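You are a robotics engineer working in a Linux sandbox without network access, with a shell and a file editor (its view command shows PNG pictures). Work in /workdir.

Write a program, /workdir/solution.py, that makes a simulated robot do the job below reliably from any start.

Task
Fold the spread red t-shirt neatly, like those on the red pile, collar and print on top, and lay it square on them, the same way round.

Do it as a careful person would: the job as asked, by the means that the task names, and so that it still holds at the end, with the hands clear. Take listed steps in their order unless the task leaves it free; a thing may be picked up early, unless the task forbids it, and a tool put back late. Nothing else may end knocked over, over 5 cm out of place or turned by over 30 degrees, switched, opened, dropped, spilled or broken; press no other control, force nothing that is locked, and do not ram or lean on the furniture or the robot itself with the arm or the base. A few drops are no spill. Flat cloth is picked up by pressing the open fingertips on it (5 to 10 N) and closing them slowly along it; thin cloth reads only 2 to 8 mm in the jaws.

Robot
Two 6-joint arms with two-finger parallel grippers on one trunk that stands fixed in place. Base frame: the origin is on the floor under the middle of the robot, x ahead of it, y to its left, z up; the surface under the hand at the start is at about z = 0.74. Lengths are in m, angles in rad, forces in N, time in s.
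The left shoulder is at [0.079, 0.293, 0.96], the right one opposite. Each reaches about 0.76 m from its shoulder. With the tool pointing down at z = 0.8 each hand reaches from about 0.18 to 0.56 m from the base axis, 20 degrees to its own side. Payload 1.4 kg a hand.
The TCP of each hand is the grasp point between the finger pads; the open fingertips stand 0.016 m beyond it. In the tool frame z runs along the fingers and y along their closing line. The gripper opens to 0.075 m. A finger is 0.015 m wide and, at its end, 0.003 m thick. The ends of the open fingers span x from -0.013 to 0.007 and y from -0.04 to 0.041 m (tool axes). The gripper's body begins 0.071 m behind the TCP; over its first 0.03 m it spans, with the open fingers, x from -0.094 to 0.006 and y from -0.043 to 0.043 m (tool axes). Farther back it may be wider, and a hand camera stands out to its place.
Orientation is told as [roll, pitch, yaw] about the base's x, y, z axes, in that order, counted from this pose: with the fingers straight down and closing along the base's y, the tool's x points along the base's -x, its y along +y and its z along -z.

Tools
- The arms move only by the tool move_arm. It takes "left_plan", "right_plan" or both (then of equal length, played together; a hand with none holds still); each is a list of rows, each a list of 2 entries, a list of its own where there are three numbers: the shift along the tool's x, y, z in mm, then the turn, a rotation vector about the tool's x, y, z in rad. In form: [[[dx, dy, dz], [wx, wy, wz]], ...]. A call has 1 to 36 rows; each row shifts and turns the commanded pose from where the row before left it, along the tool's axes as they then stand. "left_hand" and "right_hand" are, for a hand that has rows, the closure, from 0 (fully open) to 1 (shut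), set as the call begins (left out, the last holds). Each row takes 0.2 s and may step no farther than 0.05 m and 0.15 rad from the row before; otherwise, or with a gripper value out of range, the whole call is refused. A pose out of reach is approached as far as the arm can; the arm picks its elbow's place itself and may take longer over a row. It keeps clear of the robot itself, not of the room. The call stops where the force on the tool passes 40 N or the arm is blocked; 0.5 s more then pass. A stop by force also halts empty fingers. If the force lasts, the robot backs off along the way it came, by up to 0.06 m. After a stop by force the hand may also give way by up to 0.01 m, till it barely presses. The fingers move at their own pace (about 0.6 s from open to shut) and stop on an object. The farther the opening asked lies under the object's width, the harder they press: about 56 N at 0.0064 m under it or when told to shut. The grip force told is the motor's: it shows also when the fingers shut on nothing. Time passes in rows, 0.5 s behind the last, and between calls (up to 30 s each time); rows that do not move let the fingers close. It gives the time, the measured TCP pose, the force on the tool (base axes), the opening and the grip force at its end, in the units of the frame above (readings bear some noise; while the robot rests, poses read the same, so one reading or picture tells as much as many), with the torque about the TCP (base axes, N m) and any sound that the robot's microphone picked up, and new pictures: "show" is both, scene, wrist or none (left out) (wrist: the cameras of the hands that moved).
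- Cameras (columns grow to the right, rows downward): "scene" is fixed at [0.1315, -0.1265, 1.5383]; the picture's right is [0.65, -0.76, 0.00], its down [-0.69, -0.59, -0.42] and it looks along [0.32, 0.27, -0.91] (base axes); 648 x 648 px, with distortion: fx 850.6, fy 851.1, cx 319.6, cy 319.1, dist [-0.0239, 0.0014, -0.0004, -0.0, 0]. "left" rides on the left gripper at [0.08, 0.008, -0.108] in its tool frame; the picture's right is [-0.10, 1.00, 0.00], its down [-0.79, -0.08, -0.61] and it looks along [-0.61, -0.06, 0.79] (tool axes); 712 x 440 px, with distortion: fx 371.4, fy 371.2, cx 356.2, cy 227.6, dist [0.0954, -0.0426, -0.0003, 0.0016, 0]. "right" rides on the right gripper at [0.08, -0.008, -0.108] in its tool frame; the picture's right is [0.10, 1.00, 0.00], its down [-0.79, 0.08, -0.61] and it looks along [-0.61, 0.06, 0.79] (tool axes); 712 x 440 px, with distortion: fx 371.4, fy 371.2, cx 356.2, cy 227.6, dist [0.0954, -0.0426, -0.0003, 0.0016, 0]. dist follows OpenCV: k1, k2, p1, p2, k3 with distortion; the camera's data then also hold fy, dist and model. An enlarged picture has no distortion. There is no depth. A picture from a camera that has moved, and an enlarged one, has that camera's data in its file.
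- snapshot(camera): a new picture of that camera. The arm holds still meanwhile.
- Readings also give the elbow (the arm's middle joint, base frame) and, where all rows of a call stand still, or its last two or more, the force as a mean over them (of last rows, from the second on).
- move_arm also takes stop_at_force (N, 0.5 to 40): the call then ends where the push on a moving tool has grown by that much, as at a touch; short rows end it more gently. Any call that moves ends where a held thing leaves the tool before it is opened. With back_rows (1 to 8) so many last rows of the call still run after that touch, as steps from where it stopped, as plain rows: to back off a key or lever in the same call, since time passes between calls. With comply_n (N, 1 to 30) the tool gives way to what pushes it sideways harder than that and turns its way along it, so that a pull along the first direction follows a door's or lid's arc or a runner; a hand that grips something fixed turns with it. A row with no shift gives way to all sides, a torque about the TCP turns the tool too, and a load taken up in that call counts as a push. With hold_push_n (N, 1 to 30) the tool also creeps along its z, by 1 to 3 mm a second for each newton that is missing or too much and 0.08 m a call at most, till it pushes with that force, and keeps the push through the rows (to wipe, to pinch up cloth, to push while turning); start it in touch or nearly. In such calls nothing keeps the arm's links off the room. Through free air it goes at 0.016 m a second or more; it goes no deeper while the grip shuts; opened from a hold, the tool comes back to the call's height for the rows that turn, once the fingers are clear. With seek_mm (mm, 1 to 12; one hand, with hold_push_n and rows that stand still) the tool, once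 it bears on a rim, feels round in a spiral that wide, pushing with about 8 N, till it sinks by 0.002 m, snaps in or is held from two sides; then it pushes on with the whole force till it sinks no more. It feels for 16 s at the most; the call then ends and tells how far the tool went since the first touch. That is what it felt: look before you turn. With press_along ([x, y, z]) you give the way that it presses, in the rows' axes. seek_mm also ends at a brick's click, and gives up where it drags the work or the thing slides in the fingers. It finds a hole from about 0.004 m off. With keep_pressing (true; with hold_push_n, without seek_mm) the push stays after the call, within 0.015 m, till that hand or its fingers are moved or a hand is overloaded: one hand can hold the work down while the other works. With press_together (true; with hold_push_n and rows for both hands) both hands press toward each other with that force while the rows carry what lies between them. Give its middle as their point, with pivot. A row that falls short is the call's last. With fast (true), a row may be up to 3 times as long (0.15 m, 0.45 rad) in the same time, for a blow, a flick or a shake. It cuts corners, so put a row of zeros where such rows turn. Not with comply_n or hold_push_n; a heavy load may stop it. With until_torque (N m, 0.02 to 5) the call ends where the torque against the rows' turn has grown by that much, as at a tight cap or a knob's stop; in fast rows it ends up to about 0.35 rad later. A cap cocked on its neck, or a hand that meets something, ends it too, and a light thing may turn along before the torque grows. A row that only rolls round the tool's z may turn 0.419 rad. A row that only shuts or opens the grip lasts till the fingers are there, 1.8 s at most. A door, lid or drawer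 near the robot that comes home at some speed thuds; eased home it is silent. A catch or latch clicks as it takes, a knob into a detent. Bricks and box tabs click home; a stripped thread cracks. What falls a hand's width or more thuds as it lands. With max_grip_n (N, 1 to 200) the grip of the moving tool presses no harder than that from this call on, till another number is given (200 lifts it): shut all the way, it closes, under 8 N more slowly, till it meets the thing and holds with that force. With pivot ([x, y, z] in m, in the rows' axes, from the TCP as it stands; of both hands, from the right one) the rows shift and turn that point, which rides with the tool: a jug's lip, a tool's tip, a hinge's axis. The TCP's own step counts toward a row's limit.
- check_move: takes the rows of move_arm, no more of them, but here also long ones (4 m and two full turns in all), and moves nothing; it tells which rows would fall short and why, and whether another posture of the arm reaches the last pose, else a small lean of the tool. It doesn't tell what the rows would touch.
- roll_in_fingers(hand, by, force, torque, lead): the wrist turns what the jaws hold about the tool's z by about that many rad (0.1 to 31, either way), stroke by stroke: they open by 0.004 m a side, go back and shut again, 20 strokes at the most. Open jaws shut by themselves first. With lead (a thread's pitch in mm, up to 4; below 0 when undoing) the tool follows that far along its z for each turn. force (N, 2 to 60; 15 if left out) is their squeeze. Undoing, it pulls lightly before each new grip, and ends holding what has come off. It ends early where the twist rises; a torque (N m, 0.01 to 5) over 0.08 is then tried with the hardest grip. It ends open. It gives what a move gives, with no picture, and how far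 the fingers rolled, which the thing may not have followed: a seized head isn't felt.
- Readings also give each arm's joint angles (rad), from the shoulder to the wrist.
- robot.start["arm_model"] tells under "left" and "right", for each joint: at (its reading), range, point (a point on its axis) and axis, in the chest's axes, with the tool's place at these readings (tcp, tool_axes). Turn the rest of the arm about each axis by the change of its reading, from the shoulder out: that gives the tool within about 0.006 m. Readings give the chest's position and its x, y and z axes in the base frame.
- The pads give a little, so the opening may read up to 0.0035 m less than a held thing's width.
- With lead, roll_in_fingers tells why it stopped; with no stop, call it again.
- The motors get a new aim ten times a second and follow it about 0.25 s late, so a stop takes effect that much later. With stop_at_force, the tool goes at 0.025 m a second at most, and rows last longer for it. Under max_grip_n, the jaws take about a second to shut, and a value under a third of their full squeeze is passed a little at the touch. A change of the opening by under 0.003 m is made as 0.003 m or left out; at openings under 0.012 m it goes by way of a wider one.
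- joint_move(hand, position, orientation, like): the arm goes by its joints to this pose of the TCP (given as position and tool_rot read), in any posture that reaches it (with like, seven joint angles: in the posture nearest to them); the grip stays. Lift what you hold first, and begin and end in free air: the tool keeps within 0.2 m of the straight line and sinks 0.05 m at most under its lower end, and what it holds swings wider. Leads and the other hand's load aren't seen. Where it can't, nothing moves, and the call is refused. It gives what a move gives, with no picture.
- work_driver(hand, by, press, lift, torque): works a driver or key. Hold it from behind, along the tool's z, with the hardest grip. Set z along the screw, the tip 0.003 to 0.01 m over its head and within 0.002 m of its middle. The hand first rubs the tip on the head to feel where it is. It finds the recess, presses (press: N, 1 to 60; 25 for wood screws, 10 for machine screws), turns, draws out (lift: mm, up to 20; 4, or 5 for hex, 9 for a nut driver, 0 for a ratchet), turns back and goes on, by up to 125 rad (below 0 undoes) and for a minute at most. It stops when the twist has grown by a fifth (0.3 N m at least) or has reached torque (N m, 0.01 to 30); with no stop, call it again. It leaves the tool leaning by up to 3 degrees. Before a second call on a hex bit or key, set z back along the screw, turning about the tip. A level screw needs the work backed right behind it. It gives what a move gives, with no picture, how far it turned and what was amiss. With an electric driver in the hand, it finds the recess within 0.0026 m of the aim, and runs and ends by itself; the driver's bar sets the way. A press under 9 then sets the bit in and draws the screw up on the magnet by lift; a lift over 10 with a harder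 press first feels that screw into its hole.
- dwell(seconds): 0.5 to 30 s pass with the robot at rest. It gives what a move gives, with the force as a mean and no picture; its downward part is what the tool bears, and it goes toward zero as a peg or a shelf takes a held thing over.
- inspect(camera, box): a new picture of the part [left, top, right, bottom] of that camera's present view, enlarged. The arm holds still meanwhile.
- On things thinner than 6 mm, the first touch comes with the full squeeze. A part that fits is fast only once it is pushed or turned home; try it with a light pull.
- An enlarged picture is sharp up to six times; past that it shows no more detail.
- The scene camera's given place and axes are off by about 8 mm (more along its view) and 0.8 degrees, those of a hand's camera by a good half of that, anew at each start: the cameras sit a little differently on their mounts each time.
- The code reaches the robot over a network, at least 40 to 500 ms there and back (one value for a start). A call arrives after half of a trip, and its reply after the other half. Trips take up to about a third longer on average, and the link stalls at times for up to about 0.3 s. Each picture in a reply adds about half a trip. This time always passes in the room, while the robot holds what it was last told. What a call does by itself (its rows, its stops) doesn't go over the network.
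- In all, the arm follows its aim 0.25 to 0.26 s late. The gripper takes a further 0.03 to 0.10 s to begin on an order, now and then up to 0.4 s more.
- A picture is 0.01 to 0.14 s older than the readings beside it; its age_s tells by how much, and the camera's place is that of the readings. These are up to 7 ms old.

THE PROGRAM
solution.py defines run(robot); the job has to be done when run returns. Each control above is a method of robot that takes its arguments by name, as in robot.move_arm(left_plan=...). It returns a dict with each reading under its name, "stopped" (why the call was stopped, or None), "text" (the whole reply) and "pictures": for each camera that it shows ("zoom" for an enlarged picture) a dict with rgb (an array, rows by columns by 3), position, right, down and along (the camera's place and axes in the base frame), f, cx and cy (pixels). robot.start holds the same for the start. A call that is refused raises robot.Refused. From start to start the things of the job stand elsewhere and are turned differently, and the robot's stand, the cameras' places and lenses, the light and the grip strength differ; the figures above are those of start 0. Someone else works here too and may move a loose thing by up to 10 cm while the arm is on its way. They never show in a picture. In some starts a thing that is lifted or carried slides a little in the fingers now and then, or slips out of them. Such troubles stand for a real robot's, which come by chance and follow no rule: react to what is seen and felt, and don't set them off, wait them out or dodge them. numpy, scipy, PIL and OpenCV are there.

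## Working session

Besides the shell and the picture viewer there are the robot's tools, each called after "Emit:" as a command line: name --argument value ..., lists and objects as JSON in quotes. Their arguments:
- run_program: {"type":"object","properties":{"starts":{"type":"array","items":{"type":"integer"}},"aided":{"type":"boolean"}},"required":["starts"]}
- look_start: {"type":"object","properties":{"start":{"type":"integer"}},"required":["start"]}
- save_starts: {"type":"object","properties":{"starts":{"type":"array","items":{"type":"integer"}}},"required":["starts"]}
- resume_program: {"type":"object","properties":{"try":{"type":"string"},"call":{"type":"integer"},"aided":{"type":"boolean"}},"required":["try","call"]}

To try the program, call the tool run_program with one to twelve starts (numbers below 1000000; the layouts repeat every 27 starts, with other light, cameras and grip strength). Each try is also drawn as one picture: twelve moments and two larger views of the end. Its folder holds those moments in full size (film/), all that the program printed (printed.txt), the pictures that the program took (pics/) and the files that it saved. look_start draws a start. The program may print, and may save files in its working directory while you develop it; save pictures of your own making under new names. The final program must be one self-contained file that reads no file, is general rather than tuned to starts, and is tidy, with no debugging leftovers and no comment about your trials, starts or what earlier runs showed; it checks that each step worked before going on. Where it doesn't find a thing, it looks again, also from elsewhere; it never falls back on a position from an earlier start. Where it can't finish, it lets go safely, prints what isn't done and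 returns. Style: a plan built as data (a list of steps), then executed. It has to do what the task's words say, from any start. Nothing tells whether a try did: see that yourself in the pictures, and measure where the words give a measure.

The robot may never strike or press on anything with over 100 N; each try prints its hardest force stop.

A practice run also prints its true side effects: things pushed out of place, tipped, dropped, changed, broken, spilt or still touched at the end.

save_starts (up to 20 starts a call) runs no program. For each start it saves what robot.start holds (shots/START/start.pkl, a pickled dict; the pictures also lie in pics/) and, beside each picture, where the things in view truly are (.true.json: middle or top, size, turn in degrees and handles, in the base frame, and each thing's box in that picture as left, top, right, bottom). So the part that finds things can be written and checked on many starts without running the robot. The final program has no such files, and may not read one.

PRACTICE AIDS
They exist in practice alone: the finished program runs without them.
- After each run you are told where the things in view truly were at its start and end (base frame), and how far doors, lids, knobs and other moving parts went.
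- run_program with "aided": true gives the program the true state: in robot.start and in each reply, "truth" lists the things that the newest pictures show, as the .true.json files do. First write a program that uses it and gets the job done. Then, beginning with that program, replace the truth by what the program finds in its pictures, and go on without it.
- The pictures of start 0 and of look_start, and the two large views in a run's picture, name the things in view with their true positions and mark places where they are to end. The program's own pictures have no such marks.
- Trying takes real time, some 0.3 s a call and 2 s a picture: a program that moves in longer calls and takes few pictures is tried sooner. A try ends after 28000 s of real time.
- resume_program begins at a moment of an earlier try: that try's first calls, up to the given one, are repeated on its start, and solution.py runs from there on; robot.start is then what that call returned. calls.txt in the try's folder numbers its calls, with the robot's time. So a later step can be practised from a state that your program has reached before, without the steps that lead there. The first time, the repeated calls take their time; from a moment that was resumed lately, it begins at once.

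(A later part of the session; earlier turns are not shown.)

```bash
cd /workdir && cat src/c_job.py && cat dev/wrap.py
```

```text
# ---------------------------------------------------------------- the job

PARK = {"left": Goal([0.33, 0.44], 0.95, yaw=-1.1, firm=0.05),
        "right": Goal([0.33, -0.44], 0.95, yaw=1.1, firm=0.05)}
SIGN = {"left": 1, "right": -1}
# Poses from which the left hand, and mirrored the right, view the spread shirt: along, across, z, yaw, tilt.
SURVEY = [(0.20, 0.21, 0.90, -1.9, 0.3), (0.08, 0.17, 0.90, -0.9, 0.0), (0.07, 0.15, 0.85, 0.0, -0.1),
          (0.20, 0.14, 0.90, 1.0, 0.0), (0.30, 0.16, 0.84, -0.4, 0.1)]
T = dict(slow=0, drop=0.002, op=0.04, out=0.013, push=6, lift=0.05, side_op=0.06, sh_l=0.018, sh_stride=0.025, top=0.97,
         dc=0.02, slant=1.0, lead=0, over=0, arc=0.75, slack=0, pre=0, mid=0, hem_line=0.118, top_line=0.122, sh_op=0.05, sh_follow=0)


class Grip:
    """A pinch across the cloth's edge: its point, its outward direction, and which finger is outside."""

    def __init__(self, edge, outward, outer, z=TABLE_Z + 0.002, opening=None, tilt=0.0, follow=1.0):
        self.outward, self.outer, self.z, self.tilt, self.follow = outward, outer, z, tilt, follow
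        self.opening = opening or T["op"]
        self.middle = edge + unit(outward) * (T["out"] - self.opening / 2)

    def goal(self, rise, firm=1.0):
        return Goal(self.middle, self.z + rise, wrap(self.outward - self.outer * np.pi / 2),
                    -self.outer * T["drop"] / self.opening, self.tilt, care=(2, 30, 0.5), firm=firm)


class Job:
    def __init__(self, robot):
        self.body = Body(robot)
        self.eyes = Eyes(self.body)
        self.shirt = None
        self.pile = None

    # ------------------------------------------------------------ looking

    def glance(self, goals, show="wrist", **options):
        self.body.move(goals, show=show, **options)
        return self.eyes.views()

    def look(self):
        """Takes the arms aside and finds the shirt anew."""
        views = self.glance(PARK, show="both")
        found = self.eyes.search(views, self.shirt, 0.2, 0.64, [self.pile])
        self.shirt, share = self.eyes.refine(views, found, [self.pile])
        NOTE(self, "look", share)
        return share

    def look_down(self, place):
        return self.glance({"right": Goal(place, 0.96, tilt=-0.45, firm=0.1)}, gaps={"right": MAX_GAP})

    def survey(self):
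        pile_views = self.glance({"left": PARK["left"], "right": Goal([0.3, -0.46], 0.96, tilt=-0.45, firm=0.1)}, show="both")
        views = list(pile_views)
        self.shirt = self.eyes.search(views, Shirt([0.22, 0, 0] + [OPEN] * 4, (TABLE_Z + 0.002,)), 0.35, 0.8)
        self.pile = self.eyes.search(views, Packet([0.35, -0.46, 0, 0.244, 0.215], (0.748, 0.775)), 0.3, 0.0, [self.shirt])
        for along, across, z, yaw, tilt in SURVEY:
            x, y = self.shirt.at(along)
            views += self.glance({h: Goal([max(x, 0.29), np.clip(y, -0.08, 0.08) + s * across], z, s * yaw, 0, tilt, firm=0.1)
                                  for h, s in SIGN.items()})
        self.shirt, worst = self.eyes.calibrate(views, self.shirt, [self.pile])
        self.pile, share = self.eyes.refine(pile_views, self.pile, [self.shirt], np.r_[0.03, 0.03, 0, 0, 0])
        self.body.planner.obstacles = [(np.r_[self.pile.middle, TABLE_Z], np.r_[self.pile.sizes / 2, 0.045])]
        NOTE(self, "survey", worst, share, np.degrees(self.eyes.errors["left"][6:]), np.degrees(self.eyes.errors["right"][6:]))

    # ------------------------------------------------------------ handling cloth

    def press(self, hands, force):
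        """Lets the hands sink till they bear on the table with this force."""
        body = self.body
        for _ in range(6):
            before = {h: body.tip(h)[2] for h in hands}
            body.wait(hands, 5, hold_push_n=force)
            if all(before[h] - body.tip(h)[2] < 0.005 and body.tip(h)[2] < TABLE_Z + 0.012
                   and body.reading[h + "_force"][2] > 0.4 * force for h in hands):
                return

    def slide(self, spots, middle, heading, top):
        """Presses a shut hand on each spot (along, across, yaw midway) and slides the shirt to a new place."""
        body, shirt = self.body, self.shirt
        angle = wrap(heading - shirt.heading)
        goal = lambda hand, place, z, share, firm=1.0: Goal(
            place, z, spots[hand][2] + (share - 0.5) * angle, care=(1.5, 0.4, 0.4), firm=firm)
        body.move([{h: goal(h, shirt.at(*spots[h][:2]), top + rise, 0, firm) for h in spots}
                   for rise, firm in ((0.09, 0.1), (0.04, 0.5), (0.02, 1.0), (0.01, 1.0))], gaps={h: 0.006 for h in spots})
        self.press(spots, 3)
        held = {h: shirt.own(body.tip(h)[:2]) for h in spots}

        def stage(share):
            there = shirt.moved(shirt.middle + share * (middle - shirt.middle), shirt.heading + share * angle)
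            return {h: goal(h, there.at(*held[h]), body.tip(h)[2], share) for h in spots}

        count = int(abs(angle) / 0.2) + 1
        body.shove([stage(i / count) for i in range(1, count + 1)], 0.02, hold_push_n=2)
        if max(np.linalg.norm(g.tip - body.tip(h)) for h, g in stage(1).items()) > 0.008:
            body.shove([stage(1)], 0.02, hold_push_n=2)
        body.move({h: body.here(h, rise=0.08, firm=0.3) for h in spots})
        self.shirt = shirt.moved(middle, heading)
        self.look()

    def pinch(self, grips):
        body = self.body
        body.move([{h: g.goal(rise, firm) for h, g in grips.items()} for rise, firm in ((0.09, 0.1), (0.05, 0.5), (0.028, 1.0), (0.018, 1.0))],
                  gaps={h: g.opening for h, g in grips.items()}, show="wrist")
        NOTE(self, "hover", self.eyes.refine(self.eyes.views(), self.shirt, [self.pile], np.r_[0.02, 0.02, 0.01, 0 * self.shirt.sizes])[0].values[:3])
        body.settle({h: g.goal(0.016) for h, g in grips.items()}, within=0.005)
        self.press(grips, T["push"])
        count = 4 if T["slow"] else 2
        poses = {}
        for hand, grip in grips.items():
            p, R = body.aim[hand]
            shift = np.r_[-unit(grip.outward) * grip.follow * (grip.opening - 0.006) / 2, 0]
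            poses[hand] = [(p + shift * min(i / count, 1), R) for i in range(1, count + 3)]
        body.play(poses, hold_push_n=T["push"], gaps={h: 0 for h in grips}, show="both", **({"max_grip_n": 60} if T["slow"] else {}))
        self.shirt, share = self.eyes.refine(self.eyes.views(), self.shirt, [self.pile], np.r_[0.02, 0.02, 0.05, 0 * self.shirt.sizes])
        NOTE(self, "pinched", share, {h: self.shirt.own(body.tip(h)[:2]) for h in grips})
        return all(body.gap(h) > 0.0004 for h in grips)

    def release(self, shifts, gap=0.03):
        body = self.body
        body.wait(shifts, 2, gaps={h: gap for h in shifts})
        body.move([{h: body.here(h, shift, rise, firm=firm) for h, shift in shifts.items()}
                   for rise, firm in ((0.025, 0.5), (0.09, 0.1))])

    def hold(self, make):
        for _ in range(3):
            grips = make()
            if self.pinch(grips):
                return grips
            self.release({h: unit(g.outward) * 0.012 for h, g in grips.items()})
            self.look()
        raise Failure("the cloth could not be pinched")

    # ------------------------------------------------------------ the steps

    def turn_sideways(self):
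        y = max(0.02, self.pile.middle[1] + self.pile.sizes[1] / 2 + 0.335)
        self.slide({"left": (0.38, 0.16, -0.4), "right": (0.05, -0.15, 0.4)}, np.array([0.495, y]), np.pi / 2, TABLE_Z + 0.004)

    def fold(self, side, places):
        body = self.body
        outward = lambda slant: self.shirt.heading + side * (np.pi / 2 - slant)
        self.hold(lambda: {h: Grip(self.shirt.at(along, side * across), outward(slant), outer)
                           for h, (along, across, slant, outer, line) in places.items()})
        shirt, way = self.shirt, []
        held = {h: shirt.own(body.tip(h)[:2]) * [1, side] for h in places}
        for t in np.r_[np.linspace(0, np.pi, 11)[1:], np.pi]:
            way.append({})
            for hand, (along, across) in held.items():
                slant, outer, line = places[hand][2:]
                radius = across - line
                swing = slant * np.cos(min(np.pi, t * (1 + T["lead"]))) - (T["over"] * np.sin(t) if slant else 0)
                way[-1][hand] = Goal(shirt.at(along - (T["slack"] * np.sin(t) if slant else 0), side * (across - radius * (1 - np.cos(t)))),
                                     TABLE_Z + 0.008 + 0.012 * t / np.pi + T["arc"] * radius * np.sin(t),
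                                     wrap(outward(swing) - outer * np.pi / 2), care=(1, 1, 0.5))
        if T["mid"]:
            for part in (way[:3], way[3:5], way[5:7], way[7:9]):
                body.move(part, show="both")
            way = way[9:]
        body.move(way, show="wrist")
        body.settle(way[-1], within=0.006)
        self.release({h: unit(outward(0)) * -0.012 for h in places})

    def fold_side(self, side):
        corner = np.array([0.375, 0.278])
        spot = corner + T["dc"] * (np.array([0.51, -0.86]) if T["slant"] > 0.6 else np.array([-0.86, -0.51]) if T["slant"] < 0 else np.array([-0.06, -0.2]))
        sleeve = (*spot, T["slant"], -side, T["top_line"])
        if T["pre"]:
            self.fold(side, {"left": (*sleeve[:4], 0.19)})
            self.shirt.sizes[1 - side:3 - side] = 0.182
            self.look()
            sleeve = (0.405, self.shirt.edge(side, 0.405), 0.0, -side, T["top_line"])
        self.fold(side, {"right": (0.022, 0.182, 0.0, side, T["hem_line"]), "left": sleeve})
        self.shirt.sizes[1 - side:3 - side] = 0.107
        self.shirt.heights = (TABLE_Z + 0.002, TABLE_Z + 0.007)
        self.look()

    def draw_closer(self):
        self.slide({"left": (0.41, 0.07, -0.3), "right": (0.06, 0.07, 0.3)},
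                   np.array([0.345, self.shirt.middle[1]]), np.pi / 2, TABLE_Z + 0.015)

    def turn_collar_near(self):
        self.slide({"left": (0.44, 0.0, -0.7), "right": (0.13, 0.0, 0.5)}, np.array([0.475, 0.0]), np.pi, TABLE_Z + 0.015)

    def fold_in_half(self):
        body = self.body
        grips = self.hold(lambda: {h: Grip(self.shirt.at(0.474, -s * (self.shirt.edge(-s, 0.46) - T["sh_l"])), self.shirt.heading, -s, z=TABLE_Z + 0.004, tilt=0.45, opening=T["sh_op"], follow=T["sh_follow"])
                                   for h, s in SIGN.items()})
        held = {h: self.shirt.own(body.tip(h)[:2]) for h in HANDS}
        start = np.mean([a for a, _ in held.values()])

        def goals(along, z):
            return {h: Goal(self.shirt.at(along, held[h][1]), z, wrap(self.shirt.heading + s * np.pi / 2), 0, 0.5, care=(1, 1, 0.5))
                    for h, s in SIGN.items()}

        body.move([goals(start - 0.01, 0.78), goals(start - 0.01, 0.86), goals(start, T["top"])], stride=0.025, show="both")
        self.shirt = self.shirt.moved(self.shirt.at(Shirt.MIDDLE + 0.115), self.shirt.heading)
        self.shirt, share = self.eyes.refine(self.eyes.views(), self.shirt, [self.pile], np.r_[0.03, 0.01, 0.02, np.zeros(4)])
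        NOTE(self, "lifted", share)
        end = 0.478 - start + 0.004
        body.move([goals(0.21, 0.965), goals(0.14, 0.92), goals(0.08, 0.85), goals(end + 0.025, 0.80)], stride=T["sh_stride"], show="both")
        self.shirt, share = self.eyes.refine(self.eyes.views(), self.shirt, [self.pile], np.r_[0.02, 0.005, 0.01, np.zeros(4)])
        NOTE(self, "over", share)
        body.move(goals(end, 0.762), stride=0.02)
        body.settle(goals(end, 0.762), within=0.005)
        self.release({h: unit(self.shirt.heading) * -0.012 for h in HANDS})
        self.shirt = Packet([*self.shirt.at(0.117), wrap(self.shirt.heading + np.pi), *self.pile.sizes], (TABLE_Z + 0.004, TABLE_Z + 0.014))
        self.look()

    def find_pile(self):
        views = self.look_down(self.pile.middle - [0.06, -0.03])
        self.pile = self.eyes.search(views, self.pile, 0.15, 0.0, [self.shirt])
        self.pile, share = self.eyes.refine(views, self.pile, [self.shirt], np.r_[0.03, 0.03, 0, 0, 0])
        NOTE(self, "pile", share)

    def bring_beside(self):
        y = max(-0.15, self.pile.middle[1] + 0.32)
        self.slide({"left": (0.0, 0.075, -1.2), "right": (0.0, -0.075, 1.2)}, np.array([self.pile.middle[0], y]), self.pile.heading, TABLE_Z + 0.025)

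    def draw_on(self):
        body, pile = self.body, self.pile
        self.hold(lambda: {"right": Grip(self.shirt.at(0, -self.shirt.sizes[1] / 2), self.shirt.heading - np.pi / 2, -1,
                                         z=TABLE_Z + 0.012, opening=T["side_op"])})
        along, across = self.shirt.own(body.tip("right")[:2])
        top, side = 0.781, pile.sizes[1] / 2
        goal = lambda l, z: {"right": Goal(pile.at(along, l), z, pile.heading, care=(3, 3, 1))}
        way = [goal(side + 0.07, top + 0.01), goal(side + 0.01, top + T["lift"]), goal(-0.02, top + T["lift"]), goal(across, top + 0.014)]
        if pile.own(body.tip("right")[:2])[1] > side + 0.15:
            way.insert(0, goal(side + 0.13, TABLE_Z + 0.02))
        body.move([{"right": body.here("right", rise=0.015)}] + way, stride=0.025, show="wrist")
        body.settle(way[-1])
        self.release({"right": unit(pile.heading - np.pi / 2) * 0.012}, gap=0.04)

    def inspect(self):
        self.look_down(self.pile.middle - [0.06, -0.03])
        self.glance({"right": Goal(self.pile.middle + [0.0, 0.12], 0.95, yaw=-1.2, tilt=-0.1, firm=0.1)}, gaps={"right": 0.0})
        NOTE(self, "end")


PLAN = [("find the shirt and the pile", Job.survey, ()),
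        ("turn the shirt sideways", Job.turn_sideways, ()),
        ("fold the near side in", Job.fold_side, (1,)),
        ("draw the shirt closer", Job.draw_closer, ()),
        ("fold the far side in", Job.fold_side, (-1,)),
        ("turn the collar toward the robot", Job.turn_collar_near, ()),
        ("fold the chest over", Job.fold_in_half, ()),
        ("bring it beside the pile", Job.bring_beside, ()),
        ("look for the pile", Job.find_pile, ()),
        ("draw it onto the pile", Job.draw_on, ()),
        ("inspect", Job.inspect, ())]


def run(robot):
    job = Job(robot)
    for name, step, arguments in PLAN:
        NOTE(job, "=== " + name)
        try:
            step(job, *arguments)
        except Failure as failure:
            print("Not done:", name, "-", failure)
            return


# ======================= dev only
import os,re,pickle,sys
np.set_printoptions(precision=3,suppress=True,linewidth=220)
LOG=open('log.txt','w') if os.path.exists('.link') else sys.stdout
def log(*a): print(*a,file=LOG,flush=True)
def startno():
    m=re.findall(r'start(\d+)',os.getcwd()); return int(m[-1]) if m else -1
class Proxy:
    def __init__(s,robot): s.r=robot; s.start=robot.start; s.Refused=robot.Refused; s.n=0; s.truth={}; s.job=None; s.np=0
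    def move_arm(s,**kw):
        o=s.r.move_arm(**kw); s.n+=1
        for t in o.get('truth') or []: s.truth[t['name']+str(round(t['centre'][2],2) if 'folded' in t['name'] else '')]=t
        hands=[h for h in HANDS if h+'_plan' in kw]; PL=s.job.body.planner
        q=np.concatenate([np.array(o[h+'_joint angles'])[Arm.JOINTS] for h in HANDS])
        log(f"#{s.n} [{o['time']:.1f}] n={len(kw[hands[0]+'_plan'])}",' '.join(f"{k}={round(v,2) if isinstance(v,float) else v}" for k,v in kw.items() if v!='none' and 'plan' not in k),
            ' | '.join(f"{h[0]} {PL.pose(q,h)[0]} a{attitude(PL.pose(q,h)[1]).round(2)} F{np.round(o[h+'_force']).astype(int).tolist()} g{o[h+'_finger_gap']} {o[h+'_gripper_force']}" for h in hands))
        for l in o['text'].split('\n'):
            if l.strip() and not any(l.startswith(k) for k in('time','left_','right_','chest','left joints','right joints','stops so far')): log('      >',l)
        if os.path.exists('.link'):
            os.makedirs('v',exist_ok=True); pickle.dump((kw,{k:v for k,v in o.items() if k not in('pictures','text')},s.job.body.way.copy(),getattr(s.job.body,'planned',None)),open('v/calls.pkl','ab')); s.job.body.planned=None
        if o.get('pictures'):
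            s.np+=1
            if os.path.exists('.link'):
                os.makedirs('v',exist_ok=True)
                for k,p in o['pictures'].items(): cv2.imwrite(f'v/{s.n:03d}_{k}.png',np.asarray(p['rgb'])[:,:,::-1])
                pickle.dump(dict({k:v for k,v in o.items() if k!='pictures'},pictures={k:{a:b for a,b in p.items() if a!='rgb'} for k,p in o['pictures'].items()}),open(f'v/{s.n:03d}.pkl','wb'))
        return o
def NOTE(job,what,*a):
    px=job.body.robot
    if os.path.exists('.link'):
        os.makedirs('v',exist_ok=True)
        pickle.dump(dict(what=what,n=px.n,errors=job.eyes.errors,shapes=[None if s is None else (type(s).__name__,s.values,s.heights) for s in (job.shirt,job.pile)],truth=px.truth),open('v/notes.pkl','ab'))
    if what.startswith('==='): log(what); return
    log('  *',what,*[round(x,4) if isinstance(x,float) else x for x in a],'shirt',job.shirt.values,*(['pile',job.pile.values] if what in('survey','pile') else []))
    t=px.truth.get('small red t-shirt')
    if t and what!='hover':
        log('    truth in own frame: own',np.round([job.shirt.own(np.array(c[:2])) for c in t['own_corners']],3).tolist(),'neck',job.shirt.own(np.array(t['neck'][:2])),'top',t['top_z'],*(['corners',np.round([job.shirt.own(np.array(c[:2])) for c in t['corners']],3).tolist()] if isinstance(job.shirt,Packet) else []))
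    if what in('survey','pile','end'): log('    truth pile',[(t['centre'],t['yaw']) for k,t in px.truth.items() if 'folded' in k])
    if what=='end' and t: log('    truth end',t)
_route=Planner.route
def _r(self,*a):
    out=_route(self,*a); BODY[0].planned=out[-1]; return out
Planner.route=_r; BODY=[None]
_run=run; _init=Job.__init__
def _new(self,robot): _init(self,robot); robot.job=self; BODY[0]=self.body
Job.__init__=_new
def run(robot):
    no=startno(); T.update(VARIANTS[no%len(VARIANTS)] if not isinstance(VARIANTS,dict) else VARIANTS.get(no,{})); log('variant',T)
    _run(Proxy(robot))
```

```bash
cd /workdir && cat dev/mock2.py && cat dev/lib.py && cat dev/stage.py && ls dev && ls runs && ls runs/016* | head -30
```

```text
# kinematic dry run with a fake, ideal Eyes
import sys,pickle,json,numpy as np,time
sys.path.insert(0,'dev')
from mock import Mock
src=open('solution.py').read()
for no in map(int,sys.argv[1:]):
    g={'__name__':'sol'}; exec(src,g); g['startno']=lambda:no
    m=Mock(no); T=m.start.pop('truth')+json.load(open(f'shots/{no%27}/pics/000_scene.true.json'))['things']
    t=[t for t in T if 'small' in t['name']][0]; c=np.array(t['own_corners']); hm=(c[0]+c[1])/2; u=np.array(t['neck'])-hm
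    p=([t['centre'][:2] for t in T if 'folded' in t['name']]+[[0.332,-0.511]])[0]
    E=g['Eyes']; m.start['pictures']={}
    def search(self,views,e,reach,swing,others=()):
        if isinstance(e,g['Shirt']) and reach>0.3: return e.changed([hm[0],hm[1],np.arctan2(u[1],u[0]),*e.sizes])
        if isinstance(e,g['Packet']) and reach>0.25: return e.changed([*p,0,*e.sizes])
        return e
    E.search=search; E.refine=lambda s,v,sh,*a,**k:(sh,1.0); E.calibrate=lambda s,v,sh,o:(sh,0.001); E.views=lambda s:[]
    PL=g['Planner']; _route=PL.route
    def route(self,way,q,stride):
        out=_route(self,way,q,stride)
        for h,go in way[-1].items():
            tip,R=self.pose(out[-1],h); e=np.linalg.norm(tip-go.tip); a=g['wrap'](g['attitude'](R)-go.angles)
            if (go.firm>=0.5 and e>0.003) or abs(a[0])>0.2 or (go.care[1]>10 and abs(a[1])>0.02): print('      !! miss',h,go.tip,round(e,4),a.round(2))
        B=[self.arms[h].place(self.joints(np.array(out),h))[2] for h in g['HANDS']]; r=g['RADII']
        d=(np.linalg.norm(B[0][:,:,None]-B[1][:,None],axis=-1)-r[:,None]-r[None]).min()
        if d<0.036: print('      !! arms near',round(d,3))
        return out
    PL.route=route
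    print('== start',no); t0=time.process_time(); g['run'](m); print('cpu',round(time.process_time()-t0,1),'sim',round(m.t))
import sys,glob,pickle,json,os,numpy as np,cv2
SRC={}
def code(path='/workdir/solution.py'):
    g={'__name__':'sol'}; exec(open(path).read(),g); return g
def notes(d):
    out=[]
    with open(d+'/v/notes.pkl','rb') as f:
        while True:
            try: out.append(pickle.load(f))
            except EOFError: return out
def dirs(run):
    return sorted([d for r in run.split('+') for d in glob.glob(f'/workdir/runs/{r}*')],key=lambda d:(os.path.basename(d)[:3],int(d.split('start')[1].split('_')[0])))
def no(d): return int(d.split('start')[1].split('_')[0])
def reading(d,n):
    r=pickle.load(open(f'{d}/v/{n:03d}.pkl','rb'))
    for k,p in r['pictures'].items(): p['rgb']=cv2.imread(f'{d}/v/{n:03d}_{k}.png')[:,:,::-1]
    return r
class Fake:
    def __init__(s,d): s.start=pickle.load(open(f'/workdir/shots/{no(d)%27}/start.pkl','rb'))
def eyes(g,d,note=None):
    b=g['Body'](Fake(d)); e=g['Eyes'](b)
    if note:
        e.errors=note['errors']
        for h,a in b.planner.arms.items(): a.offset=e.errors[h][6:]
    return e
def views(e,d,n):
    e.body.reading=reading(d,n); vs=e.views()
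    for v in vs: v.rgb=e.body.reading['pictures'][v.name]['rgb']
    return vs
def shape(g,s): return g[s[0]](s[1],s[2])
def rect(v,origin,heading,box,z,res=0.0015):
    # picture with +along upward, +across leftward
    a=np.arange(box[1],box[0],-res); c=np.arange(box[3],box[2],-res)
    A,C=np.meshgrid(a,c,indexing='ij'); u=np.array([np.cos(heading),np.sin(heading)]); w=np.array([-u[1],u[0]])
    P=origin+A[...,None]*u+C[...,None]*w
    px,dep=v.project(np.dstack([P,np.full(A.shape,z)])); px=np.float32(np.clip(px,-9999,9999)); px[dep<0.02]=-99
    im=cv2.remap(np.ascontiguousarray(v.rgb[:,:,::-1]),px[...,0],px[...,1],cv2.INTER_LINEAR)
    return im,P
def bright(im):
    red=(im[...,2].astype(float)-im[...,1])/(im[...,2]+8.)>0.36
    k=170/np.percentile(im[...,2][red],70) if red.sum()>100 else 1
    return np.clip(im*k,0,255).astype(np.uint8)
def tile(ims,cols,out='/workdir/dev/m.png'):
    h=max(i.shape[0] for i in ims); w=max(i.shape[1] for i in ims)
    ims=[cv2.copyMakeBorder(i,0,h-i.shape[0],0,w-i.shape[1]+2,0) for i in ims]
    while len(ims)%cols: ims.append(ims[0]*0)
    cv2.imwrite(out,np.vstack([np.hstack(ims[i:i+cols]) for i in range(0,len(ims),cols)]))
# stage.py RUN 'step text' what which(first|last) cols res box [cam]
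from lib import *
run,step,what,which,cols,res,box=sys.argv[1:8]; cam=sys.argv[8] if len(sys.argv)>8 else 'scene'
box=[float(v) for v in box.split(',')]; res=float(res); ims=[]
for d in dirs(run):
    g=code(d+'/solution.py')
    for st in step.split('|'):
        cur=None; sel=[]
        for nt in notes(d):
            if nt['what'].startswith('==='): cur=nt['what']
            elif st in cur and nt['what']==what: sel.append(nt)
        if not sel: continue
        for nt in (sel if which=='all' else [sel[0 if which=='first' else -1]]):
            e=eyes(g,d,nt); s=shape(g,nt['shapes'][0]); n=nt['n']
            while not os.path.exists(f'{d}/v/{n:03d}_{cam}.png'): n-=1
            v=[v for v in views(e,d,n) if v.name==cam][0]
            im,P=rect(v,s.values[:2],s.heading,box,np.mean(s.heights),res); im=bright(im)
            if not os.environ.get('BARE'):
                dist=s.distance(P.reshape(-1,2)).reshape(P.shape[:2]); edge=(np.abs(dist)<res*0.5)&((np.indices(dist.shape).sum(0)//3)%3==0); im[edge]=(0,255,255)
            for c in (-0.1075,0,0.1075):
                x=int((box[3]-c)/res); cv2.line(im,(x,0),(x,8),(255,0,0),1); cv2.line(im,(x,im.shape[0]-9),(x,im.shape[0]),(255,0,0),1)
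            cv2.putText(im,f'{no(d)} #{n}',(3,22),0,.5,(255,255,0),2); ims.append(im)
tile(ims,int(cols))
a.png
acts.py
all_scene.png
base.py
cal.py
cal2.py
devlib.py
e1.py
e10.py
e2.py
e3.py
e4.py
e5.py
e6.py
e7.py
e8.py
e9.py
fitcol.py
fr.py
kin.py
lib.py
m.png
m1.png
m2.png
mock.py
mock2.py
mont.py
motion.py
stage.py
t_cal.py
t_pile.py
t_plan.py
t_tips.py
t_track.py
t_track2.py
tops.py
track.npy
track2.npy
vis.py
wrap.py
002_start1
004_start0
005_start21
006_start21
006_start24
006_start25
006_start4
007_start102
007_start21
007_start48
007_start75
008_start102
008_start21
008_start48
008_start75
009_start102
009_start21
009_start48
009_start75
010_start110
010_start137
010_start164
010_start191
010_start2
010_start218
010_start245
010_start272
010_start29
010_start299
010_start56
010_start83
011_start245
012_start245
013_start110
013_start137
013_start164
013_start191
013_start2
013_start218
013_start29
013_start56
013_start83
014_start2
014_start29
014_start56
015_start0
015_start1
015_start13
015_start17
015_start2
015_start21
015_start22
015_start24
015_start3
015_start4
015_start5
015_start8
016_start0
016_start1
016_start13
016_start17
016_start2
016_start21
016_start22
016_start24
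016_start3
016_start4
016_start5
016_start8
runs/016_start0:
calls.txt
film
film.png
log.txt
pics
printed.txt
solution.py
v

runs/016_start1:
calls.txt
film
film.png
log.txt
pics
printed.txt
solution.py
v

runs/016_start13:
calls.txt
film
film.png
log.txt
pics
printed.txt
solution.py
v
```

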